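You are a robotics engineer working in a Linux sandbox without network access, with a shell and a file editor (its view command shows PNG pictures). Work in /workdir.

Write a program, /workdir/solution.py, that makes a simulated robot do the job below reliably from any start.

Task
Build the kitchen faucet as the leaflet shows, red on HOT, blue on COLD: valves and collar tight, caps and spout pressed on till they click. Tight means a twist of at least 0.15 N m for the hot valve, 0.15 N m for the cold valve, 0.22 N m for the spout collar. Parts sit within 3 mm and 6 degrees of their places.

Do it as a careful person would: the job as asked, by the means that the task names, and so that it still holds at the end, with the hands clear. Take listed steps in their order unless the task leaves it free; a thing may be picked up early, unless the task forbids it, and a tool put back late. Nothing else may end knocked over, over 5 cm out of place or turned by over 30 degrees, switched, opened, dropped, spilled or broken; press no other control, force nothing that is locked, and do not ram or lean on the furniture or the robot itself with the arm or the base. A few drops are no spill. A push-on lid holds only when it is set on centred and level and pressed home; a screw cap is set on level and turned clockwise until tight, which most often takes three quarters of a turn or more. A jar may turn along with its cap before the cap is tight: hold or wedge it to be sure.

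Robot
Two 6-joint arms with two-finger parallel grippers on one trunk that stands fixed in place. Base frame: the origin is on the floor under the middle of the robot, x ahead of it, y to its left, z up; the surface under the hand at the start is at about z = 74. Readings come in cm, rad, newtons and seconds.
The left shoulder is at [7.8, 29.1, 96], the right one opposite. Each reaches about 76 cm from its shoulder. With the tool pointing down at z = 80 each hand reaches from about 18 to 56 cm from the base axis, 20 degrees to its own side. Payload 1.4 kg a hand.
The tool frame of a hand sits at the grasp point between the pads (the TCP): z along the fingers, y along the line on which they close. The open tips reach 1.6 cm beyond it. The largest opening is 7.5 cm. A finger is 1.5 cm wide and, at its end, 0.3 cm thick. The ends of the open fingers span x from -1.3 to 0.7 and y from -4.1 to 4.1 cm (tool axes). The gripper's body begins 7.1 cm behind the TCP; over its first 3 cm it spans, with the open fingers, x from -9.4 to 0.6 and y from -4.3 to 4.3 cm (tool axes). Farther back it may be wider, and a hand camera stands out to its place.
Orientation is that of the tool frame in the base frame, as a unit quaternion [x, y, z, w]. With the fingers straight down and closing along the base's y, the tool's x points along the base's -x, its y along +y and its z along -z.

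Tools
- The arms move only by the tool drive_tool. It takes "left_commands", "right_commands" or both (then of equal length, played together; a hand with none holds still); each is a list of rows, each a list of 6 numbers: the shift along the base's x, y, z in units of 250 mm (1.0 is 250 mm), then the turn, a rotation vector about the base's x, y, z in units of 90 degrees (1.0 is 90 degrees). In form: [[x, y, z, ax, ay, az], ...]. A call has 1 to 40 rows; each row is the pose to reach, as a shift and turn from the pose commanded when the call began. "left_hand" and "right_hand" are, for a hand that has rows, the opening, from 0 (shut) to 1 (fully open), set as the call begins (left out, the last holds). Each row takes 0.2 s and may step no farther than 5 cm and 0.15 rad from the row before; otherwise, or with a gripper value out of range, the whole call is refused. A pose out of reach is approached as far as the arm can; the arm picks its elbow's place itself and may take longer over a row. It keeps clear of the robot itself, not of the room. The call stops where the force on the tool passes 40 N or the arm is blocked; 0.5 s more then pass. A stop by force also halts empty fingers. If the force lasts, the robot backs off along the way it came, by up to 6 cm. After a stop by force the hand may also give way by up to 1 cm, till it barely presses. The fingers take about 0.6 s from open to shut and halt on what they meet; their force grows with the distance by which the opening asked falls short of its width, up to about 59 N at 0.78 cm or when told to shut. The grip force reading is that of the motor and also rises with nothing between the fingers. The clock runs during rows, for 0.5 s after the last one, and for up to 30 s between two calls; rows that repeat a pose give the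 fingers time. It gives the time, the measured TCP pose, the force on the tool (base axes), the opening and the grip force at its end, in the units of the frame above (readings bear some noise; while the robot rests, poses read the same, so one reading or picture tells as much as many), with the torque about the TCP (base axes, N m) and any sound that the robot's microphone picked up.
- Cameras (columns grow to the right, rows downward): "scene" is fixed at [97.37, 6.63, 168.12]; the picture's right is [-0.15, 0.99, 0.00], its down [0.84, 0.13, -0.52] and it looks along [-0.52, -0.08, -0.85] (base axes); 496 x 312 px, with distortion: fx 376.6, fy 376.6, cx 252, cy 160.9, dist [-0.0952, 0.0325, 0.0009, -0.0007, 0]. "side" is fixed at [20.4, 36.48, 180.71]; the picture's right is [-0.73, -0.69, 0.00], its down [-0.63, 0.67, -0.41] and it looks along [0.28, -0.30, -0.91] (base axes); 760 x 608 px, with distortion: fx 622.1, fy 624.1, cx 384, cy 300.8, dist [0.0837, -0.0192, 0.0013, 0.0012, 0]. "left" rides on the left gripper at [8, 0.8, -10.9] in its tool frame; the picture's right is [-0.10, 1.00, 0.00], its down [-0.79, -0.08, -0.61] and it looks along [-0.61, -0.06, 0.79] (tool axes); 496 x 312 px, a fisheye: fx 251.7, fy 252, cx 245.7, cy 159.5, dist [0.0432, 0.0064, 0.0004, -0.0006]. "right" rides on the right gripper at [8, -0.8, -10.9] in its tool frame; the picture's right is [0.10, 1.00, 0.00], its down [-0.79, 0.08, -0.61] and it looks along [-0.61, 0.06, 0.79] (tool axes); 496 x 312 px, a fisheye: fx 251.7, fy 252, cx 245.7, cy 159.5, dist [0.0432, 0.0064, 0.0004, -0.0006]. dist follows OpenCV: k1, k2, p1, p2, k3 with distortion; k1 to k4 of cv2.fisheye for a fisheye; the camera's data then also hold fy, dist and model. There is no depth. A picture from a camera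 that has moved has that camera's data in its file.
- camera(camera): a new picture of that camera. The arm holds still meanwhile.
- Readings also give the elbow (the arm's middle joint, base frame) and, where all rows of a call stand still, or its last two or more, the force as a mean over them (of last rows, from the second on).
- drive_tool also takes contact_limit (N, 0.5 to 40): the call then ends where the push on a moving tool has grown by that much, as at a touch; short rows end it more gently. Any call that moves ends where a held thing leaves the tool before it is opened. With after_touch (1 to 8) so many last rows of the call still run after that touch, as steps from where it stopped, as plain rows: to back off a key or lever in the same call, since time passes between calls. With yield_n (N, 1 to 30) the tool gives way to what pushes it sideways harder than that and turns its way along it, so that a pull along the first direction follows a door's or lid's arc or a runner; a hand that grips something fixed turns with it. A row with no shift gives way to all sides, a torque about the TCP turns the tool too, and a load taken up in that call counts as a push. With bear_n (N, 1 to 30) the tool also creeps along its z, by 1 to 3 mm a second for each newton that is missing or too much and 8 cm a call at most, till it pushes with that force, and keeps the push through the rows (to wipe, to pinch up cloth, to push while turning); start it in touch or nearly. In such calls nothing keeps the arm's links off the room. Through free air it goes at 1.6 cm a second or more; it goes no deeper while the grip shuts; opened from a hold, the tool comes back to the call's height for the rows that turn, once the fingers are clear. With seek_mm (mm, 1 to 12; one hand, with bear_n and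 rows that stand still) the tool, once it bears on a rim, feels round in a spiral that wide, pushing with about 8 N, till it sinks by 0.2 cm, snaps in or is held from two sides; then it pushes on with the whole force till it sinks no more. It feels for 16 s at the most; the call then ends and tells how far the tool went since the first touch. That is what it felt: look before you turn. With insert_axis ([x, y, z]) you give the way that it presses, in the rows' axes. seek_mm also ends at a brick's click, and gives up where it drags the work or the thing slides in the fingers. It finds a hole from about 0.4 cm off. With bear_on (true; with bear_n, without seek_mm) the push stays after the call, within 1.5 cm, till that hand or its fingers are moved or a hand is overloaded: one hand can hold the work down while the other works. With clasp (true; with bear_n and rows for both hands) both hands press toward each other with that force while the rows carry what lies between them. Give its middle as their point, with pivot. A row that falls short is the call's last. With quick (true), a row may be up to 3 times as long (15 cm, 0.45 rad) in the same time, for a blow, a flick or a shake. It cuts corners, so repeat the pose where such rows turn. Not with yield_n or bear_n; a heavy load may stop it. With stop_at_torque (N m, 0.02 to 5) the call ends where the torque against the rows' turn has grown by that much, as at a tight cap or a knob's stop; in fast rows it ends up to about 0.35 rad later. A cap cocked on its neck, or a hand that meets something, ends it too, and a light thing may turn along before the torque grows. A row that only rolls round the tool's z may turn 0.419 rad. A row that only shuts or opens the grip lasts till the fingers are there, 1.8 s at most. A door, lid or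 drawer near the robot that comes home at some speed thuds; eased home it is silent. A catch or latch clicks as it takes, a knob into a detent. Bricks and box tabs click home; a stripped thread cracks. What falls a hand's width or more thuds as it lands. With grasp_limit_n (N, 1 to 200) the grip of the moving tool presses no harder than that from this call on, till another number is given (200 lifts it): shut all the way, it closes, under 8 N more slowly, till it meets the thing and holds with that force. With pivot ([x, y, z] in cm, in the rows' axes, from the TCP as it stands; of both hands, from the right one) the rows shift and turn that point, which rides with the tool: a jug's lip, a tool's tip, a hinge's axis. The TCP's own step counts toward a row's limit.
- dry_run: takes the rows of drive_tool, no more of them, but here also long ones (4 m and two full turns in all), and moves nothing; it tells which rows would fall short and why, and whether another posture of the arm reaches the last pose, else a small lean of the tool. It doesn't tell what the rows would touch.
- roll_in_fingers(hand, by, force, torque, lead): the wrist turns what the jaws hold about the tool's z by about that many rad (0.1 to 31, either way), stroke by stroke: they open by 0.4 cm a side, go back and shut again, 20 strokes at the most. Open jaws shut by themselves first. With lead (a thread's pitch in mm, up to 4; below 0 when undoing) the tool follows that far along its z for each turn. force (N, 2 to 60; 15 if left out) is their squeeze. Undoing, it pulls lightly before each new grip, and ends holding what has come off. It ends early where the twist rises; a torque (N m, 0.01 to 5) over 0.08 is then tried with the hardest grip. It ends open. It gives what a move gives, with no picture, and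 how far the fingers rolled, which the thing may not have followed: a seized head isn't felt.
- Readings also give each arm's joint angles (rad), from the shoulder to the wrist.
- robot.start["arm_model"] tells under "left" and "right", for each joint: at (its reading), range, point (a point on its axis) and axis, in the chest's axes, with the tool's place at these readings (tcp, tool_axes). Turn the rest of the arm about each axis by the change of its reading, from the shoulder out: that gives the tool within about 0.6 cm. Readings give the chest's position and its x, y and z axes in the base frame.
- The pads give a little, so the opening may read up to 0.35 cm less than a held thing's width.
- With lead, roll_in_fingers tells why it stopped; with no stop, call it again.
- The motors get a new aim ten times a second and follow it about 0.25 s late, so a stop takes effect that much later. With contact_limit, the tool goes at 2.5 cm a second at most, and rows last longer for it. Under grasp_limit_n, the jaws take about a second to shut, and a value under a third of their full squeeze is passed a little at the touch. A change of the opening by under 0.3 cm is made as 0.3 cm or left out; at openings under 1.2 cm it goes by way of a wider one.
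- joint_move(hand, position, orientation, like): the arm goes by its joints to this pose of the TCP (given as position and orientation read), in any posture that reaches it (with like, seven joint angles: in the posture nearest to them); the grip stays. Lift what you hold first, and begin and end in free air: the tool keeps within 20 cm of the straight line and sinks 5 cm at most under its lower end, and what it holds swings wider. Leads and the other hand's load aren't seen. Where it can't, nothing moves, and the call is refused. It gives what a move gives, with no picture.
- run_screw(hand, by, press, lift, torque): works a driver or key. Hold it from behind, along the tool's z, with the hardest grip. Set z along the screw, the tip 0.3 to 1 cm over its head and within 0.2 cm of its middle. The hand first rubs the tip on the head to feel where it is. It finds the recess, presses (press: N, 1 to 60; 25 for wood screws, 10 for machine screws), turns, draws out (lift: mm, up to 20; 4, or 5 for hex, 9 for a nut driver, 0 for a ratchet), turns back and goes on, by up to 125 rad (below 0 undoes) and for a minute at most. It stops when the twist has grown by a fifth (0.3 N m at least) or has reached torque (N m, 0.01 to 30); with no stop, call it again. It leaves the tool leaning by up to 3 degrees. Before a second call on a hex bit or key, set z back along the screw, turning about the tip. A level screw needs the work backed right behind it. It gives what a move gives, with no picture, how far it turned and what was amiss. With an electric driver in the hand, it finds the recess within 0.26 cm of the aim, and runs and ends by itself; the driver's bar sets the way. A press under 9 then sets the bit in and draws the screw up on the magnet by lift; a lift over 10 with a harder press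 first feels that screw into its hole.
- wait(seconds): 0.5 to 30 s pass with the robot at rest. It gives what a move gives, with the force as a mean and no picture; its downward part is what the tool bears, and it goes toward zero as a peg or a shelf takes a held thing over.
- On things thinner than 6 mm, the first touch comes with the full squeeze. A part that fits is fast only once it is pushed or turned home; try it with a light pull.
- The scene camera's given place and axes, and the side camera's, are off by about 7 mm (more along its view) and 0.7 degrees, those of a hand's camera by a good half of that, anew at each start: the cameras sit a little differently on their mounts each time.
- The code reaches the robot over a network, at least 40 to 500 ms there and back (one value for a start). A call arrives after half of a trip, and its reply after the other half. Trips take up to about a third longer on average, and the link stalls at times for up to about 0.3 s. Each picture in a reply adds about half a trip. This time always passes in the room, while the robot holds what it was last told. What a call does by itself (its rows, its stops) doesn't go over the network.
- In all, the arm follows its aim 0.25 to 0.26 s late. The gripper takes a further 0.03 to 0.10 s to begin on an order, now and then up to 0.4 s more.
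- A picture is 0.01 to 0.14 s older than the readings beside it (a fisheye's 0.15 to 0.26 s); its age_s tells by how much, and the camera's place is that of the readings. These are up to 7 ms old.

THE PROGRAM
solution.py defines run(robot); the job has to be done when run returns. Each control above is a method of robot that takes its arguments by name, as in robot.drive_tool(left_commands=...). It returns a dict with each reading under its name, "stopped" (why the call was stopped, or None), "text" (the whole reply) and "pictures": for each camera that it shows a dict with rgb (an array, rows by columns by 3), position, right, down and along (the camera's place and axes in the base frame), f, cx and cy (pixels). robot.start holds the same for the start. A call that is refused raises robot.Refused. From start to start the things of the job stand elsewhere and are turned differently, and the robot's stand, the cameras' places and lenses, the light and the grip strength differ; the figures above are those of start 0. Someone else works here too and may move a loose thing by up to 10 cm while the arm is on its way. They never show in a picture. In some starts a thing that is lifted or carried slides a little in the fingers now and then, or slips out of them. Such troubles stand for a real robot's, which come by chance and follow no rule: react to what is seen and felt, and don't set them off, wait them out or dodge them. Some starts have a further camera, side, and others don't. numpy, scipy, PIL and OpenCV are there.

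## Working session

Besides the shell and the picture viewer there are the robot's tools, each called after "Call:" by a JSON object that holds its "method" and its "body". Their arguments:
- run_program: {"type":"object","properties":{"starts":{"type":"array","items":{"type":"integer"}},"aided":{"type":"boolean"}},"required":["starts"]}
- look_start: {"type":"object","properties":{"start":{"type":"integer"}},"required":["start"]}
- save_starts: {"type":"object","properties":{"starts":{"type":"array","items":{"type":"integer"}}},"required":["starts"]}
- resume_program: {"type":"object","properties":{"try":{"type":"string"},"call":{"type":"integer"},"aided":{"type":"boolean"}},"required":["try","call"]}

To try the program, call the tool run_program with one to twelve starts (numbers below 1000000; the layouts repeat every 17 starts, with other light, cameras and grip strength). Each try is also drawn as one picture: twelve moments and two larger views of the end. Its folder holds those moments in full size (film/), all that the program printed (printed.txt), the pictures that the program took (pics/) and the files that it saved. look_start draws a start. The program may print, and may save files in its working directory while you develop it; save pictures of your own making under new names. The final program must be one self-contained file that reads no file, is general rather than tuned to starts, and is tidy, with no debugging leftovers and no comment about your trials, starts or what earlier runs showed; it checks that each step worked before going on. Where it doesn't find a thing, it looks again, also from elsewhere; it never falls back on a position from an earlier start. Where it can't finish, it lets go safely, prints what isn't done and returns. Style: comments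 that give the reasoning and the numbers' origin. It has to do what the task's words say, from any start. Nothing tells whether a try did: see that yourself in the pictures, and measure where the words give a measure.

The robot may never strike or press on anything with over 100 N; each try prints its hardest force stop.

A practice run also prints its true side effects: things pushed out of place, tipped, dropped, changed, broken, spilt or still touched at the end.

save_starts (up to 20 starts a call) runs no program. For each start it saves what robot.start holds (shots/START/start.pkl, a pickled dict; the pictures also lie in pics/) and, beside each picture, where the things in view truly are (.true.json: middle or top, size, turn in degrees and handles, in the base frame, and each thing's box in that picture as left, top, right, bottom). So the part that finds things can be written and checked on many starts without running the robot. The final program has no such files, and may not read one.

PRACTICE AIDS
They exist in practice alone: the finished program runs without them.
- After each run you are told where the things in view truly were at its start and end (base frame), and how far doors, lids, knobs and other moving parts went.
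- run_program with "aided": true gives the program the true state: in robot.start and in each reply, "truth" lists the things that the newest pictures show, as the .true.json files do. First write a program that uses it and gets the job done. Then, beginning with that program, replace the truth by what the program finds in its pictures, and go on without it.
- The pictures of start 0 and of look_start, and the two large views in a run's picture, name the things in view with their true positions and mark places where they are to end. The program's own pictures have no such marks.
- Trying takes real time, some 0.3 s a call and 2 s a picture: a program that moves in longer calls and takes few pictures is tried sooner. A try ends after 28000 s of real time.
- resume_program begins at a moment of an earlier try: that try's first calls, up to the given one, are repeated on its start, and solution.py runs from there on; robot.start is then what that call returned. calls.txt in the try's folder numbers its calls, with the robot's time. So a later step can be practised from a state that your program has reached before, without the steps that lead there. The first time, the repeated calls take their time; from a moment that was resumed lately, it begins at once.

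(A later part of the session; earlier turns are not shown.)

View /workdir/v/s.png

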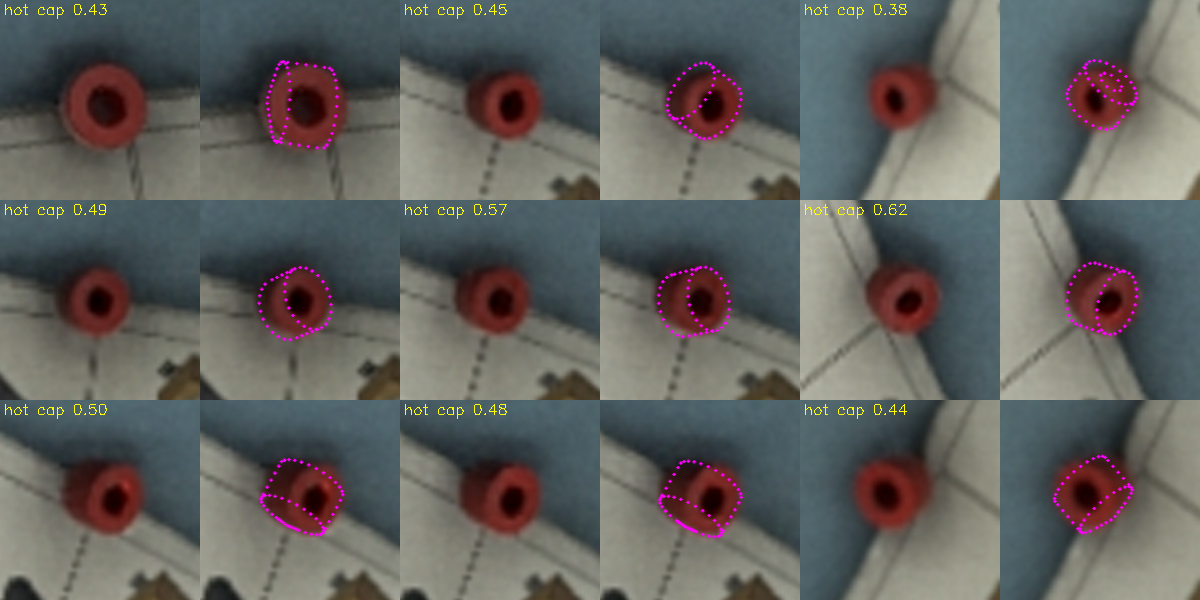

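```bash
cd /workdir; ls; wc -l src/*.py; cat mk.sh; cat dev/g11.py; ls runs | tail -5
```

```text
__pycache__
dev
dv.py
lg
mk.sh
pics
runs
shots
sol_037_clean.py
sol_039_clean.py
solution.py
src
src_old10
src_old11
src_old12
src_old13
src_old14
src_old4
src_old5
src_old6
src_old7
src_old8
src_old9
start0
tl.py
v
   170 src/10_geo.py
   167 src/20_arm.py
   185 src/30_plan.py
   103 src/40_see.py
   385 src/45_fit.py
    83 src/50_faucet.py
   115 src/55_parts.py
   305 src/60_scene.py
   281 src/65_grips.py
   251 src/70_crew.py
   164 src/75_hands.py
   327 src/80_fit_in.py
   201 src/85_job.py
  2737 total
#!/bin/bash
# mk.sh exp : experiment build from all src modules, the dev harness and a dev file
cd /workdir; cat src/*.py dev/h.py dev/$1.py > solution.py; python3 -m py_compile solution.py

# seal, collar, spout; the spout is let go on its way, to practise the recovery
STEPS[:]=STEPS[10:]; MAXWHOLE[0]=3
RNG=np.random.default_rng(START); DROPPED=[False]; _go=Job.go
def go(s,arm,goal,*a,**k):
    if arm.held is not None and arm.held.shape is SPOUT and not DROPPED[0]:
        DROPPED[0]=True
        pts=carry(arm.held.pose,arm.held.shape.points[::3]); poses,lack=route(arm,arm.pose,goal,s.solids(arm),np.c_[pts,np.full(len(pts),.3)],s.scene.hazard)
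        n=max(1,min(len(poses)-1,int(len(poses)*((START%12)+0.5)/12)))
        arm.drive(poses[:n],step=1.8,turn=.14); arm.hold_still(3,opening=min(arm.width+2.5,7.5)); arm.slipped=True
        log('dev drop at',n,len(poses),place_of(arm.holding().pose)); raise Setback('dev drop')
    return _go(s,arm,goal,*a,**k)
Job.go=go
run=guarded(run)
040_start94
040_start95
040_start96
040_start97
040_start98
```

```bash
cd /workdir; diff -r src_old14 src | head -500
```

```text
diff -r src_old14/55_parts.py src/55_parts.py
109a110,111
> SPOUT_CORE = np.r_[[(0, 0, z) for z in (0.3, 1.2, 1.8, *range(3, 11))],      # along its middle line, the brass foot first
>                    carry(shift(-ARC_RADIUS, 0, ARC_HEIGHT) @ spin(Y, -np.arange(0, 3.5, 0.18)), [(ARC_RADIUS, 0, 0)])[:, 0]]
111a114
> SHOWY = [*COLOURS, SPOUT]      # the kinds that can be made out in any pose
diff -r src_old14/60_scene.py src/60_scene.py
82a83,104
> def best_poses(room, probes, size, dice):
>     """Up to 16 unlike poses that score best. Each probe is a worth for each cell of the room, and the
>     points of a thing of that size that gather it. Random poses are strewn by the first probe, and shaken."""
>     def score(poses):
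>         cells = [np.round((carry(poses, points) - room[0, 0, 0]) / CELL).astype(int) for _, points in probes]
>         return sum(worth[tuple(np.clip(mine, 0, np.array(worth.shape) - 1).T)].mean(0) for (worth, _), mine in zip(probes, cells))
> 
>     odds, many = np.maximum(probes[0][0], 1e-6).ravel().astype(float) ** 2, int(max(8000, 500 * size ** 2))
>     poses = frame(dice.choice(room.reshape(-1, 3), many, p=odds / odds.sum()), dice.normal(0, 2, (many, 3)))
>     poses, scores = poses @ frame(-dice.choice(probes[0][1], many)), np.full(many, -np.inf)
>     for count, step in zip(np.geomspace(many, 500, 50).astype(int), np.geomspace(max(0.6, 0.15 * size), 0.15, 50)):
>         kept = np.argsort(-scores)[:count]
>         tried = poses[kept] @ frame(dice.normal(0, step / 1.5, (count, 3)), dice.normal(0, step / size, (count, 3)))
>         new = score(tried)
>         poses, scores = np.where((new > scores[kept])[:, None, None], tried, poses[kept]), np.maximum(new, scores[kept])
>     ends, best = carry(poses, [(0, 0, -size), (0, 0, size)]), []
>     while len(best) < 16 and scores.max() > 0.02:      # the edges will tell which of them is right
>         best.append(poses[scores.argmax()])
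>         scores[np.linalg.norm(ends - ends[scores.argmax()], axis=-1).max(1) < 0.5 * size] = 0
>     return best
> 
> 
143,144c165,166
<         """The larger things that a part may be hidden behind."""
<         return (self.on_faucet(FAUCET_STEPS + FAUCET_PIPES) + placed(self.leaflet, [LEAFLET])
---
>         """The larger things that a part may be hidden behind. The leaflet's foot is only known to within 1 cm."""
>         return (self.on_faucet(FAUCET_STEPS + FAUCET_PIPES) + placed(self.leaflet, placed(shift(1.0), [LEAFLET]))
202,203c224,225
<             # The leaflet's edge looks like chrome, but no part's middle comes that close to it.
<             odds = anywhere * ~over(placed(self.leaflet, UNDER_LEAFLET), view.grid, 0.4 * np.ptp(kind.body[:, 1]))
---
>             # The leaflet's edge looks like chrome, but no chrome part's middle comes that close to it.
>             odds = anywhere * ~over(placed(self.leaflet, UNDER_LEAFLET), view.grid, -1.0 if kind in COLOURS else 0.4 * np.ptp(kind.body[:, 1]))
216,219c238,240
<     def strays(self, pictures, kinds):
<         """Coloured parts that lie on the faucet or lean against it in any way. Seen from all round,
<         only the room that they fill has their colours in every picture. Random poses are strewn
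<         over that room, and shaken till they fill it best."""
---
>     def strays(self, pictures, kinds, span):
>         """Parts that lie on something or lean against it in any way. Seen from several sides, only the
>         room that they fill has their colours in every picture. The spout has no colour, but is slender and pale."""
223,225c244,246
<         known += [carry(part.pose, part.shape.points) for part in self.built + self.loose]
<         low, high = carry(self.faucet.pose, [(-12, -22, TABLE), (12, 22, TABLE + 13)])
<         view = Overview([picture.without(known) for picture in pictures], low[:2], high[:2], doubt=0.7, trust=lambda eye, points: (
---
>         known += [carry(part.pose, part.shape.points) for part in self.built + [part for part in self.loose if part.shape not in kinds]]
>         low, high = np.r_[span[0], TABLE], np.r_[span[1], TABLE + (19 if SPOUT in kinds else 13)]
>         view = Overview([picture.without(known) for picture in pictures], *span, doubt=0.7, trust=lambda eye, points: (
229,251c250,261
< 
<         def cells(poses, points):
<             return tuple(np.clip(np.round((carry(poses, points) - low) / CELL).astype(int), 0, np.array(filled.shape) - 1).T)
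< 
<         for kind in [kind for kind in dict.fromkeys(kinds) if kind in COLOURS]:
<             hull = shares[..., COLOURS[kind]].sum(-1) ** 4 * ~filled + 1e-9
<             worth = hull - 2 * filled
<             inner = dice.choice(kind.points, 120) - kind.middle
<             outer = inner + 0.9 * unit(dice.normal(size=inner.shape))
<             outer = outer[np.linalg.norm(outer[:, None] + kind.middle - kind.points, axis=-1).min(1) > 0.6]
<             poses = frame(dice.choice(room.reshape(-1, 3), 8000, p=hull.ravel() / hull.sum()), dice.normal(0, 2, (8000, 3)))
<             scores = np.full(len(poses), -np.inf)
<             for count, step in zip(np.geomspace(len(poses), 500, 50).astype(int), np.geomspace(0.6, 0.15, 50)):
<                 kept = np.argsort(-scores)[:count]
<                 tried = poses[kept] @ frame(dice.normal(0, step / 1.5, (count, 3)), dice.normal(0, step / kind.size, (count, 3)))
<                 new = worth[cells(tried, inner)].mean(0) - 0.7 * hull[cells(tried, outer)].mean(0)
<                 poses, scores = np.where((new > scores[kept])[:, None, None], tried, poses[kept]), np.maximum(new, scores[kept])
<             ends = carry(poses, [(0, 0, -kind.size), (0, 0, kind.size)])
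<             for _ in range(16):      # the edges will tell which of the best is right
<                 if scores.max() > 0.04:
<                     stray = Thing(kind, poses[scores.argmax()] @ shift(*-kind.middle))
<                     strays.append(stray.located(pictures, spread_of(0.4, 0.2), self.hiding()))
<                     scores[np.linalg.norm(ends - ends[scores.argmax()], axis=-1).max(1) < 0.5 * kind.size] = 0
---
>         for kind in [kind for kind in SHOWY if kind in kinds]:
>             if kind is SPOUT:
>                 slender = ndimage.gaussian_filter(shares[..., PALE], 1.4) - ndimage.gaussian_filter(shares[..., PALE], 8)
>                 slender[filled | over(placed(self.leaflet, UNDER_LEAFLET), room, 1.0)] = -0.1
>                 probes = [(slender, SPOUT_CORE[3:] - kind.middle), (0.15 * shares[..., BRASS], SPOUT_CORE[:3] - kind.middle)]
>             else:
>                 hull, inner = shares[..., COLOURS[kind]].sum(-1) ** 4 * ~filled, dice.choice(kind.points, 120) - kind.middle
>                 outer = inner + 0.9 * unit(dice.normal(size=inner.shape))
>                 outer = outer[np.linalg.norm(outer[:, None] + kind.middle - kind.points, axis=-1).min(1) > 0.6]
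>                 probes = [(hull - 2 * filled, inner), (-0.7 * hull, outer)]
>             strays += [Thing(kind, pose @ shift(*-kind.middle)).located(pictures, spread_of(0.4, min(0.2, 0.8 / kind.size)), self.hiding())
>                        for pose in best_poses(room, probes, kind.size, dice)]
268c278,279
<         if self.ground(points, 1.0).max() > TABLE and part.support > 0.3 * kind.usual:      # it may lean on something
---
>         may_lean = self.ground(points, 1.0).max() > TABLE or over(placed(self.leaflet, UNDER_LEAFLET), points).any()
>         if may_lean and part.support > 0.3 * kind.usual:
diff -r src_old14/65_grips.py src/65_grips.py
61a62,66
> def across_arc(angle, turn):
>     """A grip in the plane of the spout's arc, to move it when it lies with its stem in a tight place."""
>     return Grip(shift(-ARC_RADIUS, 0, ARC_HEIGHT) @ spin(Y, -angle) @ shift(z=ARC_RADIUS) @ spin(X, turn), 1.8, 2.0, builds=False)
> 
> 
92c97,98
<              + [Grip(shift(z=6.5) @ spin(Z, turn), 1.8, 1.5) for turn in (-math.pi / 2, math.pi / 2)], alike=1,
---
>              + [Grip(shift(z=6.5) @ spin(Z, turn), 1.8, 1.5) for turn in (-math.pi / 2, math.pi / 2)]
>              + [across_arc(angle, turn) for angle in (-1.2, -0.3, 0.7) for turn in (-math.pi / 2, math.pi / 2)], alike=1,
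217a224
>         lying = [rest for rest in lying if all(solid.gap(carry(rest, self.kind.points)).min() > 0.5 for solid in self.things)]
diff -r src_old14/70_crew.py src/70_crew.py
190,191c190,191
<         """Meanwhile keep clear of the missing parts. One may stand anywhere on the table or the
<         faucet, a lost one also where it was or 10 cm from there."""
---
>         """Meanwhile keep clear of the missing parts. One may stand anywhere on the table or the faucet, a
>         lost one also where it was or 10 cm from there. The spout rolls far on its arc, and may end propped up."""
196,197c196,197
<         if SPOUT in scene.missing() and scene.spout_board is not None:
<             self.unseen.append(block(scene.spout_board, 11, 9, 0, 93))
---
>         if SPOUT in scene.missing():
>             self.unseen.append(block(scene.faucet.pose, 40, 50, 0, 92))
216c216,217
<         scene.find_parts(pictures, span, 0.55 if near is None else 0.72)      # a poor find nearby mustn't end the search
---
>         # A poor find nearby mustn't end the search; the closer the whole table has had to be searched, the poorer it may be.
>         scene.find_parts(pictures, span, 0.25 + 0.01 * away if near is None else 0.72)
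225,226c226,228
<         span = carry(scene.faucet.pose, [(-12, -22, 0), (12, 22, 0)])[:, :2]
<         scene.find_parts(pictures, span, 0.66, scene.strays(pictures, scene.missing()))
---
>         reach = np.array([12, 22]) + 6 * (SPOUT in scene.missing())
>         span = place_of(scene.faucet.pose)[:2] + [-reach, reach]
>         scene.find_parts(pictures, span, 0.66, scene.strays(pictures, scene.missing(), span))
240c242,245
<                 found = [scene.examined(guess, pictures) for guess in [Thing(kind, part.pose)] + scene.guesses(pictures, [kind], span, 2)]
---
>                 guesses = [Thing(kind, part.pose)] + scene.guesses(pictures, [kind], span, 2)
>                 if azimuth == 0.0 and kind in SHOWY:      # the last resort: it may be propped up
>                     guesses += scene.strays(pictures, [kind], span)
>                 found = [scene.examined(guess, pictures) for guess in guesses]
diff -r src_old14/85_job.py src/85_job.py
30c30
<             if not self.candidates(step) and step.kind in COLOURS:
---
>             if not self.candidates(step) and step.kind in SHOWY:
```

```bash
cd /workdir; cat dev/par.sh; time sh dev/par.sh t6 2>&1 | tail -40
```

```text
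(OMP_NUM_THREADS=1 python3 - "range(0,${2:-12},2)" < dev/$1.py > /tmp/a.txt 2>&1 &  OMP_NUM_THREADS=1 python3 - "range(1,${2:-12},2)" < dev/$1.py > /tmp/b.txt 2>&1; wait); cat /tmp/a.txt /tmp/b.txt
0 23 0.7 t 6 24
   washer 1.07/0.2 shroud 0.84/0.2 handle 0.93/0.3 washer 0.95/0.4 shroud 0.96/0.3 handle 1.00/0.1 seal 1.19/0.2 hot va 1.10/0.2 hot ca 1.10/0.1 cold v 0.93/0.2 cold c 1.02/0.1 collar 0.85/0.4 spout 1.06/0.6  13
2 24 0.5 t 6 23
   washer 1.02/0.1 shroud 0.98/0.3 handle 1.27/0.1 washer 1.12/0.1 shroud 1.18/0.1 handle 0.98/0.4 seal 1.02/0.0 hot va 0.97/0.4 hot ca 0.98/0.2 cold v 1.00/0.1 cold c 1.01/0.2 collar 0.90/0.2 spout 1.01/0.1  13
4 24 0.6 t 6 21
   washer 0.82/0.1 shroud 0.82/0.6 handle 1.01/0.1 washer 0.70/0.3 shroud 1.19/0.2 handle 0.98/0.1 seal 1.15/0.1 hot va 0.94/0.2 hot ca 0.98/0.1 cold v 0.99/0.2 cold c 0.90/0.1 collar 1.03/0.1 spout 1.08/0.1  13
6 21 0.6 t 6 23
   washer 0.93/0.1 shroud 0.82/0.2 handle 0.97/0.1 washer 1.11/0.3 shroud 1.01/0.3 handle 0.97/0.2 seal 1.03/0.4 hot va 1.17/0.2 hot ca 0.90/0.3 cold v 1.04/0.1 cold c 0.95/0.2 collar 0.89/0.2 spout 1.09/0.2  13
8 24 0.6 t 5 21
   washer 0.93/0.4 shroud 0.84/0.5 handle 0.65/0.2 washer 0.83/0.3 shroud 1.11/0.2 handle 1.10/0.1 seal 1.19/0.1 hot va 0.91/0.2 hot ca 1.06/0.1 cold v 0.91/0.3 cold c 0.68/0.5 collar 1.06/0.0 spout 0.98/0.2  13
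10 24 0.6 t 5 22
   washer 0.85/0.7 shroud 1.02/0.3 handle 1.22/0.2 washer 0.88/0.3 shroud 1.10/0.2 handle 0.90/0.2 seal 1.00/0.1 hot va 0.92/0.2 hot ca 1.08/0.1 cold v 1.06/0.1 cold c 1.00/0.6 collar 1.01/0.1 spout 1.03/0.2  13
1 18 0.6 t 5 22
   washer 0.88/0.2 shroud 0.96/0.3 handle 0.96/0.3 washer 1.09/0.2 shroud 0.84/0.4 handle 1.18/0.3 seal 1.08/0.1 hot va 1.20/0.1 hot ca 1.00/0.1 cold v MISSING cold c 0.65/0.1 collar 0.76/0.3 spout 0.99/0.1  12
3 25 0.6 t 6 22
   washer 0.78/0.3 shroud 1.22/0.1 handle 0.92/0.1 washer 0.98/0.1 shroud 0.91/0.2 handle 1.12/0.1 seal 0.98/0.0 hot va 0.84/0.5 hot ca 0.92/0.2 cold v 0.70/0.4 cold c 0.96/0.1 collar 0.95/0.3 spout 0.87/0.0  13
5 16 0.7 t 5 20
   washer 1.01/0.3 shroud 1.09/0.3 handle 0.99/0.6 washer 1.06/0.1 shroud 0.89/0.2 handle 0.91/0.2 seal 0.77/0.1 hot va 1.13/0.1 hot ca 0.79/0.3 cold v 0.98/0.3 cold c 0.63/0.1 collar 0.86/0.2 spout 0.88/0.6  13
7 25 0.6 t 5 21
   washer 0.99/0.3 shroud 1.27/0.2 handle 1.38/0.1 washer 1.07/0.3 shroud 0.84/0.1 handle 0.99/0.3 seal 1.23/0.4 hot va 1.13/0.3 hot ca 1.02/0.4 cold v 1.00/0.4 cold c 1.02/0.3 collar 0.87/0.0 spout 0.88/0.2  13
9 16 0.7 t 5 21
   washer 1.14/0.1 shroud 1.26/0.2 handle 1.35/0.2 washer 0.73/0.4 shroud 1.02/0.1 handle MISSING seal 1.27/0.3 hot va 1.13/0.2 hot ca 0.99/0.1 cold v 0.78/0.3 cold c 1.08/0.2 collar 0.76/0.0 spout 0.92/0.2  12
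11 23 0.6 t 5 23
   washer 1.08/0.1 shroud 1.08/0.3 handle 0.92/0.5 washer 0.73/0.1 shroud 1.10/0.1 handle 0.95/0.2 seal 0.67/1.1/T-13 hot va 1.05/0.4 hot ca 1.11/0.3 cold v 0.90/0.5 cold c 0.90/0.2 collar 1.13/0.3 spout 0.88/0.2  13
real	2m48.587s
user	5m26.987s
sys	0m0.983s
```

```bash
cd /workdir; cat src/70_crew.py src/85_job.py
```

```text
# ------------------------------------------------------------------ moving and looking

def parked(arm):
    """A pose high at the arm's own side, out of the other arm's way."""
    return shift(25.0, 33.0 * arm.side, 103.0) @ pointing(0, 0.15)


class Crew:
    """Both arms in the room: it moves them clear of everything known, and looks with their cameras."""

    def __init__(self, robot):
        self.rig = Rig(robot)
        self.arms = [Arm(self.rig, name) for name in SIDES]
        self.scene = None
        self.unseen = []         # room to stay out of until it has been looked at
        self.daring = 0.0        # how much tighter than usual a way may be, once wider ones have failed

    def other(self, arm):
        return self.arms[arm is self.arms[0]]

    def nearest_arm(self, place):
        return min(self.arms, key=lambda arm: distance(arm_base(arm.side), place))

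    def things(self):
        """Everything that stands on the table or beside it."""
        if self.scene is None:
            return self.unseen + TRUNK
        return self.unseen + TRUNK + self.scene.fixtures() + solids_of(self.scene.loose + self.scene.built)

    def solids(self, arm, other_parked=False):
        other = self.other(arm)
        table = block(np.eye(4), 200, 200, 0, TABLE)
        held = [] if other.held is None else solids_of([other.holding()])
        return self.things() + [table] + held + arm_solids(other, parked(other) if other_parked else other.pose)

    def insist(self, arrived):
        if not arrived:
            raise Setback(self.rig.readings["stopped"] or "a pose was out of reach")

    def go(self, arm, goal, opening=None):
        """Move to the goal by a clear way. If the fingers are to change, they travel with the narrower opening."""
        if opening is not None and opening < arm.opening:
            arm.hold_still(1, opening=opening)
        load = None
        if arm.held is not None:
            points = carry(arm.held.pose, arm.held.shape.points[::3])
            load = np.c_[points, np.full(len(points), 0.3)]
        poses, lack = route(arm, arm.pose, goal, self.solids(arm), load, load is not None and self.scene.hazard)
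        if lack > 2.0 + self.daring:
            raise Setback("no clear way was found")
        if not arm.drive(poses, step=3.6 if load is None and lack < 1.0 else 1.8, turn=0.14, rest=1):
            reason = self.rig.readings["stopped"]
            arm.nudge(2.0 * UP, step=1.0)      # off whatever it has met
            raise Setback(reason or "a pose was out of reach")
        self.insist(arm.catch_up(goal))
        if opening is not None and opening > arm.opening + 0.1:
            arm.hold_still(1, opening=opening)

    def park(self, arm):
        if distance(place_of(arm.pose), place_of(parked(arm))) > 5:
            try:
                self.go(arm, parked(arm))
            except Setback:      # the other arm may have to make way first
                self.go(self.other(arm), parked(self.other(arm)))
                self.go(arm, parked(arm))

    def look(self, arm):
        self.rig.call("wait", seconds=0.5)      # a picture is a quarter of a second old, and the arm lags as much
        return Picture(arm, self.rig.call("camera", camera=arm.name)["pictures"][arm.name])

    def viewpoint_for(self, arm, points, slant, away, azimuth=0.0, unlike=(), hiding=(), solids=()):
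        """The best tool pose to see these points from, and what speaks against it.

        slant, away and azimuth (counted from the arm's own direction to them) are wishes;
        the view should differ from those of the pictures in unlike."""
        target = np.mean(points, axis=0)
        turns, slants, aways = (v.ravel() for v in np.meshgrid(
            np.arange(-2.0, 2.01, 0.2), np.arange(0, 1.35, 0.11), away * np.array([0.85, 1, 1.25, 1.55])))
        tools = viewpoint(arm, target, heading(target - arm_base(arm.side)) + turns, slants, aways[:, None])
        eyes = place_of(tools @ arm.mount)
        costs = (slants - slant) ** 2 + 0.25 * (turns - azimuth) ** 2 + 4 * np.log(aways / away) ** 2
        for picture in unlike:
            costs += 2 * np.exp(-((unit(eyes - target) - unit(place_of(picture.pose) - target)) ** 2).sum(1) / 0.6 ** 2)
        costs += strain(arm, tools, arm.opening if arm.held else FULL_OPENING, self.solids(arm) + list(solids), 3.0)
        hiding = list(hiding) + ([] if self.scene is None else self.scene.hiding())
        best = np.argsort(costs)[:150]
        costs[best] += [5 * hidden(eye, points, hiding).mean() for eye in eyes[best]]
        k = best[np.argmin(costs[best])]
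        return tools[k], costs[k]

    def look_at(self, arm, points, slant, away, **wishes):
        """A picture of these points, or None if the arm finds no place to take it from."""
        tool, cost = self.viewpoint_for(arm, np.reshape(points, (-1, 3)), slant, away, **wishes)
        if cost > 12:
            return None
        self.go(arm, tool, None if arm.held else FULL_OPENING)
        return self.look(arm)

    def try_looks(self, arm, views):
        """Pictures for a list of look_at's arguments, leaving out those that can't be had."""
        self.park(self.other(arm))
        pictures = []
        for points, slant, away, wishes in views:
            try:
                pictures.append(self.look_at(arm, points, slant, away, **wishes))
            except Setback:
                continue
        return [picture for picture in pictures if picture is not None]

    # -------------------------------------------------------------- the first survey

    def survey(self):
        """Find the faucet, calibrate the arms on it, and find the fixtures and the parts."""
        # Until they are found, the spout (18 cm tall) and the wall at the left may be anywhere.
        self.unseen = [block(shift(60.0), 42, 60, 0, 91), block(shift(y=66.0), 100, 20, 0, 200), block(shift(88.0), 20, 60, 0, 102)]
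        pictures = []
        for away, slant in ((33, 0.0), (38, 0.4), (33, 0.8)):
            for arm in self.arms:
                places = [(24, 32), (42, 34), (60, 34), (62, 6), (44, 6), (25, 4)]
                mine = self.try_looks(arm, [((x, y * arm.side, TABLE), slant, away, {}) for x, y in places])
                find_fingertips(arm, mine)
                pictures += mine
            spotted = spot_faucet(pictures)
            fits = [fit for fit in (Thing(FAUCET, pose).fit(picture, 0.7, 0.05) for picture, pose in spotted) if fit.support > 0.45]
            if len({fit.picture.arm for fit in fits}) == len(self.arms):
                break
        else:
            raise Setback("the faucet wasn't found")
        self.scene = Scene(spotted[0][1])
        self.scene.faucet.fits = fits
        calibrate(self.scene.faucet)
        self.refine(pictures, (0.5,))

        # Views from all round make each joint's error show. The small parts are under 7 cm tall.
        self.unseen = [block(self.scene.faucet.pose, 40, 50, 0, 81)] + (
            self.unseen[:1] if self.scene.spout_board is None else [block(self.scene.spout_board, 11, 9, 0, 93)])
        views = [(0, -1.2, 0.5, 27), (6, -0.6, 0.2, 24), (-6, 0, 0.8, 26), (8, 0, 0.3, 20),
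                 (6, 0.6, 0.7, 22), (0, 1.2, 0.3, 26), (3, 0.9, 0.1, 22), (0, -0.3, 0.5, 21)]
        for arm in self.arms[::-1]:
            pictures += self.try_looks(arm, [(carry(self.scene.faucet.pose, (0, y * arm.side, 79)), slant, away,
                                              {"azimuth": azimuth * arm.side}) for y, azimuth, slant, away in views])
        self.refine(pictures, (0.4, 0.25, 0.15))
        self.scene.find_hot_side(pictures)
        self.scene.find_parts(pictures, self.scene.table_span())
        for part in [part for part in self.scene.loose if part.rating < 0.75]:      # the true one may be in the way elsewhere
            with contextlib.suppress(Setback):
                self.inspect(part, self.nearest_arm(part.middle))
        self.unseen = []
        if self.scene.missing():
            self.search(pictures)

    def refine(self, pictures, leeways):
        """Calibrate on the faucet anew, with each of these leeways (cm) for its fits, and find the fixtures."""
        faucet = self.scene.faucet
        for leeway in leeways:
            for picture in pictures:
                picture.reckon()
            fits = [faucet.fit(picture, leeway, leeway / 18) for picture in pictures]
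            faucet.fits = [fit for fit in fits if fit.support > 0.45 and fit.count > 80]
            calibrate(faucet)
        for picture in pictures:
            picture.reckon()
        self.scene.find_fixtures(pictures)

    # -------------------------------------------------------------- looking for parts

    def scan(self, places, pictures, away):
        """Add pictures until each of the places shows well in about two, or is found to be hidden."""
        def worth(picture):
            eye = place_of(picture.pose)
            seen = sample(picture.free, picture.project(places)) * self.scene.trust(eye, places)
            return seen * np.minimum((away / np.linalg.norm(places - eye, axis=1)) ** 3, 1)

        need = 1.5 - sum(worth(picture) for picture in pictures) + np.zeros(len(places))
        near = np.exp(-((places[:, None] - places) ** 2).sum(-1) / 10 ** 2)
        for arm in sorted(self.arms, key=lambda arm: arm.pose[2, 3]):
            mine = places[:, 1] * arm.side >= 0
            while (need[mine] > 0.3).any():
                k = np.argmax(near @ np.maximum(need, 0) * (need > 0.3) * mine)
                earlier = [picture for picture in pictures if worth(picture)[k] > 0.3]
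                for picture in self.try_looks(arm, [(places[k], 0.3, 0.85 * away, {"unlike": earlier})]):
                    pictures.append(picture)
                    need -= worth(picture)
                need -= 0.8 * near[k] ** 3

    @contextlib.contextmanager
    def wary(self):
        """Meanwhile keep clear of the missing parts. One may stand anywhere on the table or the faucet, a
        lost one also where it was or 10 cm from there. The spout rolls far on its arc, and may end propped up."""
        scene = self.scene
        self.unseen = [block(scene.faucet.pose, 40, 50, 0, 81), block(scene.faucet.pose, 5, 15, 0, 84)] + [
            drum(shift(*part.middle[:2]), part.shape.size + 10, 0, carry(part.pose, part.shape.body)[:, 2].max())
            for part in scene.lost]
        if SPOUT in scene.missing():
            self.unseen.append(block(scene.faucet.pose, 40, 50, 0, 92))
        try:
            yield
        finally:
            self.unseen = []

    def search(self, pictures, near=None, reach=14.0, away=30.0):
        """Look over the table, or only within reach of a place, for the parts that are missing."""
        scene = self.scene
        places = carry(scene.faucet.pose, [(x, y, TABLE) for x in np.arange(-25, 24, 4.0) for y in np.arange(-46, 47, 4.0)])
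        places[:, 2] = scene.ground(places) + 0.8
        wanted = ~over(placed(scene.leaflet, UNDER_LEAFLET), places)
        span = scene.table_span()
        if near is not None:
            wanted &= np.linalg.norm(places[:, :2] - near[:2], axis=1) < reach
            span = near[:2] - reach - 4, near[:2] + reach + 4
        with self.wary():
            self.scan(places[wanted], pictures, away)
        scene.find_boards(pictures, 0.65)      # they may have been moved, by hand or by a falling part
        # A poor find nearby mustn't end the search; the closer the whole table has had to be searched, the poorer it may be.
        scene.find_parts(pictures, span, 0.25 + 0.01 * away if near is None else 0.72)

    def search_faucet(self):
        """Look at the faucet from all round, for missing parts that have fallen onto it."""
        scene, pictures = self.scene, []
        with self.wary():
            for arm, (azimuth, slant) in itertools.product(self.arms, ((-0.9, 0.7), (0.0, 0.1), (0.9, 0.6))):
                points = carry(scene.faucet.pose, [(0, y * arm.side, SEAT_TOP) for y in (-6, 4, 14)])
                pictures += self.try_looks(arm, [(points, slant, 24.0, {"azimuth": azimuth * arm.side, "unlike": pictures})])
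        reach = np.array([12, 22]) + 6 * (SPOUT in scene.missing())
        span = place_of(scene.faucet.pose)[:2] + [-reach, reach]
        scene.find_parts(pictures, span, 0.66, scene.strays(pictures, scene.missing(), span))

    def inspect(self, part, arm):
        """The loose part as close pictures of this arm show it, and those pictures."""
        kind, pictures, scene = part.shape, [], self.scene
        points = carry(part.pose, kind.points[::len(kind.points) // 8])
        scene.loose.remove(part)
        others = list(scene.loose)
        scene.loose.append(part)
        for azimuth in (-0.5, 0.5, 0.0):
            wishes = {"azimuth": azimuth * arm.side, "unlike": pictures}
            pictures += self.try_looks(arm, [(points, 1.0 if kind is SPOUT else 0.45, 17 + 1.3 * kind.size, wishes)])
            if len(pictures) > 1:
                span = part.middle[:2] - kind.size - 4, part.middle[:2] + kind.size + 4
                guesses = [Thing(kind, part.pose)] + scene.guesses(pictures, [kind], span, 2)
                if azimuth == 0.0 and kind in SHOWY:      # the last resort: it may be propped up
                    guesses += scene.strays(pictures, [kind], span)
                found = [scene.examined(guess, pictures) for guess in guesses]
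                seen = max(found, key=lambda seen: seen.rating * (not any(overlap(seen, other) for other in others + scene.built)))
                if seen.rating > 0.65:
                    scene.loose[-1] = seen
                    return seen, pictures
        scene.doubt(part)
        raise Setback(f"the {kind.name} isn't where it was")


# ------------------------------------------------------------------ the job

class Defeat(Exception):
    """The job can't be finished."""


class Job(Fitter):
    """Builds the faucet step by step, and takes a step up anew where it goes wrong."""

    def __init__(self, robot):
        super().__init__(robot)
        self.left = list(STEPS)      # the steps that aren't done yet
        self.current = None          # the one that was last taken up
        self.parts = {}              # for each step, the part that is built in

    def next_move(self, part, step, for_later=False):
        """The move that brings this loose part nearer to its place."""
        return self.planner(part).plan(part.pose, self.goal(step, step.release), self.approach_height(step) - step.release, for_later)

    def candidates(self, step):
        """The loose parts for this step, the one farthest to its side first."""
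        parts = [part for part in self.scene.loose if part.shape is step.kind]
        return sorted(parts, key=lambda part: -step.side * carry(inverse(self.scene.front()), part.middle)[1])

    def find(self, step):
        """A loose part for this step; if none is known, it is looked for, ever more closely."""
        for away in (30.0, 24.0, 20.0):
            if not self.candidates(step) and step.kind in SHOWY:
                self.search_faucet()
            if not self.candidates(step):
                self.search([], away=away)
        if not self.candidates(step):
            raise Defeat(f"no {step.kind.name} was found")
        return self.candidates(step)[0]

    def size_up(self, part, step, for_later):
        """The part as it shows from close by, its next move, and the pictures that the moving arm took of it."""
        arm = self.next_move(part, step, for_later).arm or self.nearest_arm(part.middle)
        for _ in range(2):       # an arm finds its way best by its own camera
            part, pictures = self.inspect(part, arm)
            move = self.next_move(part, step, for_later)
            if move.arm in (arm, None):
                break
            arm = move.arm
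        return part, move, [picture for picture in pictures if picture.arm is move.arm]

    def fetch(self, step, for_later=False):
        """Pick up a part for this step; returns the move that it is taken for."""
        part, move, pictures = self.size_up(self.find(step), step, for_later)
        for _ in range(3):
            if move.risk < 7 or not self.shove(part, move.risk - 3):
                break
            part, move, pictures = self.size_up(part, step, for_later)
        if move.cost > 30:
            self.scene.doubt(part, faulty=True)
            raise Setback(f"the {step.kind.name} is out of reach")
        self.park(self.other(move.arm))
        self.take(move, part, pictures)
        return move

    def bring_forward(self, step):
        """Move this step's part now if it will be hard to get at once the faucet has grown beside it."""
        scene, earlier = self.scene, STEPS[:STEPS.index(step)]
        parts = self.candidates(step)
        if not parts or not over(scene.on_faucet([block(shift(8.0), 20, 25, 0, 1)]), parts[0].middle[None])[0]:
            return
        self.scene = copy.copy(scene)
        self.scene.built = [Thing(each.kind, self.goal(each, each.seated)) for each in earlier]
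        self.scene.loose = [part for part in scene.loose if part.shape in [each.kind for each in STEPS[len(earlier):]]]
        later = self.next_move(parts[0], step).cost
        self.scene = scene
        if later > 3 and self.next_move(parts[0], step, for_later=True).cost < later - 0.5:
            move = self.fetch(step, for_later=True)
            self.keep_at(self.set_down, move.arm, move.put, move.rest)

    def keep_at(self, action, arm, *arguments):
        """Do something with the held part. While that stays in the hand, a further try risks
        less than laying it aside, above all with the spout, which would fall over."""
        for left in reversed(range(4 if arm.held.shape is SPOUT else 2)):
            try:
                return action(arm, *arguments)
            except Setback:
                if not left or arm.held is None or arm.slipped or arm.width < EMPTY:
                    raise
                self.daring += 1.5

    def put_in(self, step):
        # A part that has fallen from the hand and isn't found nearby may have fallen onto its place.
        again, self.current = self.current is step, step
        self.scene.loose = [part for part in self.scene.loose if not (again and self.hangs_on_post(step, part))]
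        if again and step.kind in self.scene.missing() and self.confirm(self.nearest_arm(place_of(self.goal(step, 0))), step):
            return
        for _ in range(4):
            move = self.fetch(step)
            if move.rest is None:
                break
            self.keep_at(self.set_down, move.arm, move.put, move.rest)
        else:
            raise Setback(f"the {step.name} couldn't be brought into a good grip")
        arm, opening, clicks = move.arm, move.grip.opening, self.rig.clicks
        self.keep_at(self.insert, arm, step, move.put)
        if step.kind is SEAL:
            self.slip_on(arm)
            opening = 2.0       # the inner fingertip opens across the post's top
        part = arm.holding()
        self.scene.lost.append(part)      # until it is seen again
        self.let_go(arm, opening, HANDLING[step.kind].clear_way(inverse(arm.held.pose)))
        if not self.confirm(arm, step, part.pose, self.rig.clicks > clicks):
            raise Setback(f"the {step.name} doesn't sit well")

    def confirm(self, arm, step, pose=None, clicked=False):
        """Whether this step's part is built in. If it is seen at its place but isn't, it counts as loose."""
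        seen, sits = self.check(arm, step, pose)
        for _ in range(5):
            if not sits and seen.rating > 0.45 and self.hangs_on_post(step, seen):
                seen, sits = self.check(self.ease_down(step, seen), step, seen.pose)
        goal = self.goal(step, step.rests_at)
        # Only its click tells that a pressed part is home, and that is believed unless the part shows elsewhere.
        built = clicked and (seen.rating < 0.6 or distance(place_of(seen.pose), place_of(goal)) < 0.8) if step.push else sits
        if built:
            self.parts[step] = Thing(step.kind, turned_like(goal, seen.pose, 0.0))
            self.scene.built.append(self.parts[step])
        elif seen.rating > 0.6:
            self.scene.loose.append(Thing(step.kind, seen.pose))
        self.scene.lost = [part for part in self.scene.lost if part.shape in self.scene.missing()]
        return built

    def do(self, step):
        if step not in self.parts:
            self.put_in(step)
        if step.twist:
            self.screw(step, self.parts[step])
        if step.kind is SPOUT:
            self.square_up(step, self.parts[step])
        self.left.remove(step)

    def heed_pops(self):
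        """A pop tells that a pressed part has been knocked loose, so the one nearest to the hand is put on anew."""
        while self.rig.pops:
            place, pressed = self.rig.pops.pop(), [step for step in self.parts if step.push]
            if pressed:
                step = min(pressed, key=lambda step: distance(place[:2], self.parts[step].middle[:2]))
                self.scene.built.remove(self.parts[step])
                self.scene.loose.append(self.parts.pop(step))
                self.left.insert(0, step)

    def recover(self):
        """Empty the hands, and look round the places where parts were lost."""
        for arm in self.arms:
            if arm.held is not None:
                if arm.slipped or arm.width < EMPTY:
                    self.scene.lost.append(arm.holding())
                    arm.held, arm.slipped = None, False
                    arm.nudge(3.0 * UP, step=1.0)
                else:
                    self.lay_aside(arm)
        while self.scene.lost:
            part = self.scene.lost[0]
            self.search([], near=part.middle, reach=10.0 + part.shape.size)
            self.scene.lost = [other for other in self.scene.lost if other is not part]

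    def persist(self, action, *arguments, tries=7):
        for k in range(tries):
            self.daring = 1.5 * max(k - 1, 0)
            try:
                if k:
                    self.recover()
                return action(*arguments)
            except Setback as setback:
                print(f"Setback: {setback}")
        raise Defeat("it went wrong too often")

    def build(self):
        for step in STEPS:
            self.persist(self.bring_forward, step)
        while self.left:
            self.persist(self.do, self.left[0])
            self.heed_pops()

    def stand_down(self):
        """Put away what is held, and take the hands clear."""
        for arm in sorted(self.arms, key=lambda arm: arm.held is None):
            with contextlib.suppress(Setback):
                if arm.held is not None:
                    self.lay_aside(arm)
        for arm in self.arms[::-1] + self.arms:      # one may be in the other's way
            with contextlib.suppress(Setback):
                self.park(arm)


def run(robot):
    job = Job(robot)
    try:
        job.persist(job.survey, tries=2)
        job.build()
    except Defeat as defeat:
        print(f"Giving up: {defeat}")
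    job.stand_down()
    print("Not done: " + ", ".join(step.name for step in job.left) if job.left else "The faucet is built.")
```

```bash
cd /workdir; ./mk.sh g11; cat dev/h.py | head -80
```

```text
# ---------------------------------------------------------------- dev harness
import os,pickle,time,traceback,resource
np.set_printoptions(precision=2,suppress=True,linewidth=200)
START=int(os.getcwd().split('start')[-1]); LOG=open('log.txt','w',buffering=1)
NAMES={'jumper washer':WASHER,'hot valve':HOT_VALVE,'cold valve':COLD_VALVE,'valve shroud':SHROUD,'cross handle':HANDLE,'hot index cap':HOT_CAP,'cold index cap':COLD_CAP,'spout seal':SEAL,'spout collar':COLLAR,'swan neck spout':SPOUT}
BY={k.name:k for k in PARTS}
FAU=[(53.5,0),(48.5,0),(38.5,-5),(43.5,-5),(43.5,5),(53.5,-5),(53.5,5),(43.5,-5),(38.5,5),(53.5,5),(48.5,5),(53.5,0),(53.5,5),(53.5,-5),(43.5,0),(43.5,0),(53.5,5)][START%17]
SEEN={}; J=None; NP=[0]; NC=[0]; TRUTH=[[]]; CTX=['']
def log(*a): LOG.write(f"[{NC[0]} {J.rig.readings['clock']:.0f}s] "+' '.join(str(x) for x in a)+'\n')
def pack(t): return t and (t.shape.name,t.pose)
def state(j):
    s=j.scene
    return dict(cal={a.name:(a.errors,a.fingertips) for a in j.arms},held={a.name:pack(a.held) for a in j.arms},scene=s and (s.faucet.pose,s.spout_board,s.valve_board,s.leaflet,[pack(q) for q in s.loose],[pack(q) for q in s.built],s.hot_is_left))
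def restore(j,d):
    for a in j.arms: a.errors,a.fingertips=d['cal'][a.name]
    F,sb,vb,lf,L,B,h=d['scene']; s=j.scene=Scene(F); s.spout_board,s.valve_board,s.leaflet,s.hot_is_left=sb,vb,lf,h
    s.loose=[Thing(BY[n],T) for n,T in L]; [setattr(q,'rating',.9) for q in s.loose]; s.built=[Thing(BY[n],T) for n,T in B]
def versus(q):
    "estimate minus truth of the middle, in the true frame"
    G=shift(*FAU)@inverse(J.scene.faucet.pose); m=carry(G,q.middle); c=[t for t in TRUTH[0] if NAMES.get(t['name']) is q.shape]
    if not c: return 'no truth'
    t=min(c,key=lambda t:distance(t['centre'],m)); return f"err {m-t['centre']} tilt {math.degrees(math.acos(np.clip(q.pose[2,2],-1,1))):.0f}/{t['tilt']} true {t['centre']} yaw {t['yaw']}"
_call=Rig.call
def call(s,name,**k):
    r=_call(s,name,**k); NC[0]+=1
    if name=='camera':
        NP[0]+=1; TRUTH[0]=r.get('truth') or []; SEEN.update({(t['name'],k):t for t in TRUTH[0] if t['name'] in NAMES for k in [[u for u in TRUTH[0] if u['name']==t['name']].index(t)]}); p=dict(r['pictures'][k['camera']]); p['rgb']=cv2.imencode('.png',p['rgb'])[1]
        pickle.dump(dict(cam=k['camera'],tag=CTX[0],n=NP[0],call=NC[0],pic=p,r={a:b for a,b in s.readings.items() if a not in('pictures','text','arm_model','truth')},truth=r.get('truth'),state=state(J)),open(f'snap{NP[0]:04d}.pkl','wb'))
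    else:
        x=[l for l in r['text'].split('\n') if 'heard' in l or 'reach' in l]
        if x or (r['stopped'] and 'asked' not in r['stopped']): log('   !',r['stopped'],*[l[:200] for l in x])
    return r
Rig.call=call
def traced(cls,name,show):
    f=getattr(cls,name)
    def g(s,*a,**k):
        old=CTX[0]; CTX[0]=name
        try: r=f(s,*a,**k)
        except Setback as e: log('  ',name,'SETBACK',e); raise
        finally: CTX[0]=old
        x=show(s,r,*a,**k)
        if x: log('  ',name,x)
        return r
    setattr(cls,name,g)
def tl(T): return round(math.degrees(math.acos(np.clip(-T[2,2],-1,1))))
def sup(q): return ' '.join(f'{f.support:.2f}/{f.count}' for f in q.fits)
def names(L): return [(q.shape.name,round(float(q.rating),2),np.round(q.middle,1).tolist()) for q in L]
traced(Job,'next_move',lambda s,m,part,step,*a,**k: f"{part.shape.name} "+('NONE' if m.arm is None else f"{m.arm.name} grip {HANDLING[part.shape].grips.index(m.grip)} cost {m.cost:.1f} risk {m.risk:.1f} tilt {tl(m.pick)}>{tl(m.put)} from {part.middle} rest {None if m.rest is None else (place_of(m.rest),upright(m.rest))}"))
traced(Job,'inspect',lambda s,r,part,arm: f"pic {NP[0]} {r[0].rating:.2f} {sup(r[0])} moved {r[0].middle-part.middle} {versus(r[0])}")
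_search=Job.search; WHOLE=[0]; MAXWHOLE=[2]
def search(s,p,near=None,**k):
    if near is None and NP[0]>40:
        WHOLE[0]+=1
        if WHOLE[0]>MAXWHOLE[0]: raise Defeat('dev: too many searches')
    before=list(s.scene.loose); m=[x.name for x in s.scene.missing()]; CTX[0]='search'; _search(s,p,near,**k)
    log(f"   search pic {NP[0]} for {m} near {near} {k} found {names([q for q in s.scene.loose if q not in before])} truth",[(t['name'],t['centre'],t['tilt']) for t in SEEN.values() if NAMES[t['name']].name in m])
Job.search=search
traced(Job,'take',lambda s,r,m,part,p: f"pic {NP[0]} {SUP[0][-1]} width {m.arm.width} force {m.arm.reading('grasp_force')} hold {place_of(m.arm.held.pose)}")
traced(Job,'set_down',lambda s,r,*a: 'ok')
traced(Job,'lay_aside',lambda s,r,*a: 'ok')
traced(Job,'measure',lambda s,r,arm,step,**k: f"pic {NP[0]} d {r:.2f} off {s.sideways(arm,step)[:2]} z {arm.holding().pose[2,3]:.2f} hold {place_of(arm.held.pose)} {SUP[0][-1-bool(k.get('may_have_slid')):]} {versus(arm.holding())}")
traced(Job,'check',lambda s,r,arm,step,p=None: f"pic {NP[0]} {'BLIND ' if p is None else ''}{r[1]} rating {r[0].rating:.2f} {sup(r[0])} off {place_of(r[0].pose)-place_of(s.goal(step,step.release if step.twist else step.seated))} {versus(Thing(step.kind,r[0].pose))}")
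traced(Job,'strokes',lambda s,r,*a: f"{r[0].name} {np.array(r[1:])}")
traced(Job,'screw',lambda s,r,*a: f"tight")
traced(Job,'insert',lambda s,r,*a: None)
traced(Job,'holds_twist',lambda s,r,arm,c,t: f"{r} need {t:.2f} {TR[-6:]}")
traced(Job,'approach',lambda s,r,arm,g: not r and f"FAILED {place_of(arm.pose)-place_of(g)}")
SUP=[[]]; TR=[]; _loc=Thing.located
def located(s,*a,**k):
    r=_loc(s,*a,**k); SUP[0]=(SUP[0]+[sup(r)])[-4:]; return r
Thing.located=located
TRACE=open('trace.pkl','wb'); SINK=[None]; _send=Arm.send
def send(s,poses,**k):
    a0=s.aim; r=_send(s,poses,**k)
    pickle.dump(dict(n=NC[0],ctx=CTX[0],arm=s.name,a0=a0,aim=poses[-1],rows=len(poses),k=k,ok=r,read=s.read_pose(),true=s.pose,q=s.reading('joint angles'),f=s.reading('force'),t=s.reading('ft_torque'),w=s.width,clock=s.rig.readings['clock']),TRACE); TRACE.flush()
    TR.append(s.reading('ft_torque')[2])
    if SINK[0] is not None: SINK[0].append(f"{zof(s):.2f}/{s.reading('force')[2]:.0f}")
    if 'stop_at_torque' in k: STROKES.append(f"{'' if r else '!'}{s.reading('ft_torque')[2]:.2f}/{s.reading('force')[2]:.0f}/{s.pose[2,3]:.2f}/{s.width}")
    return r
```

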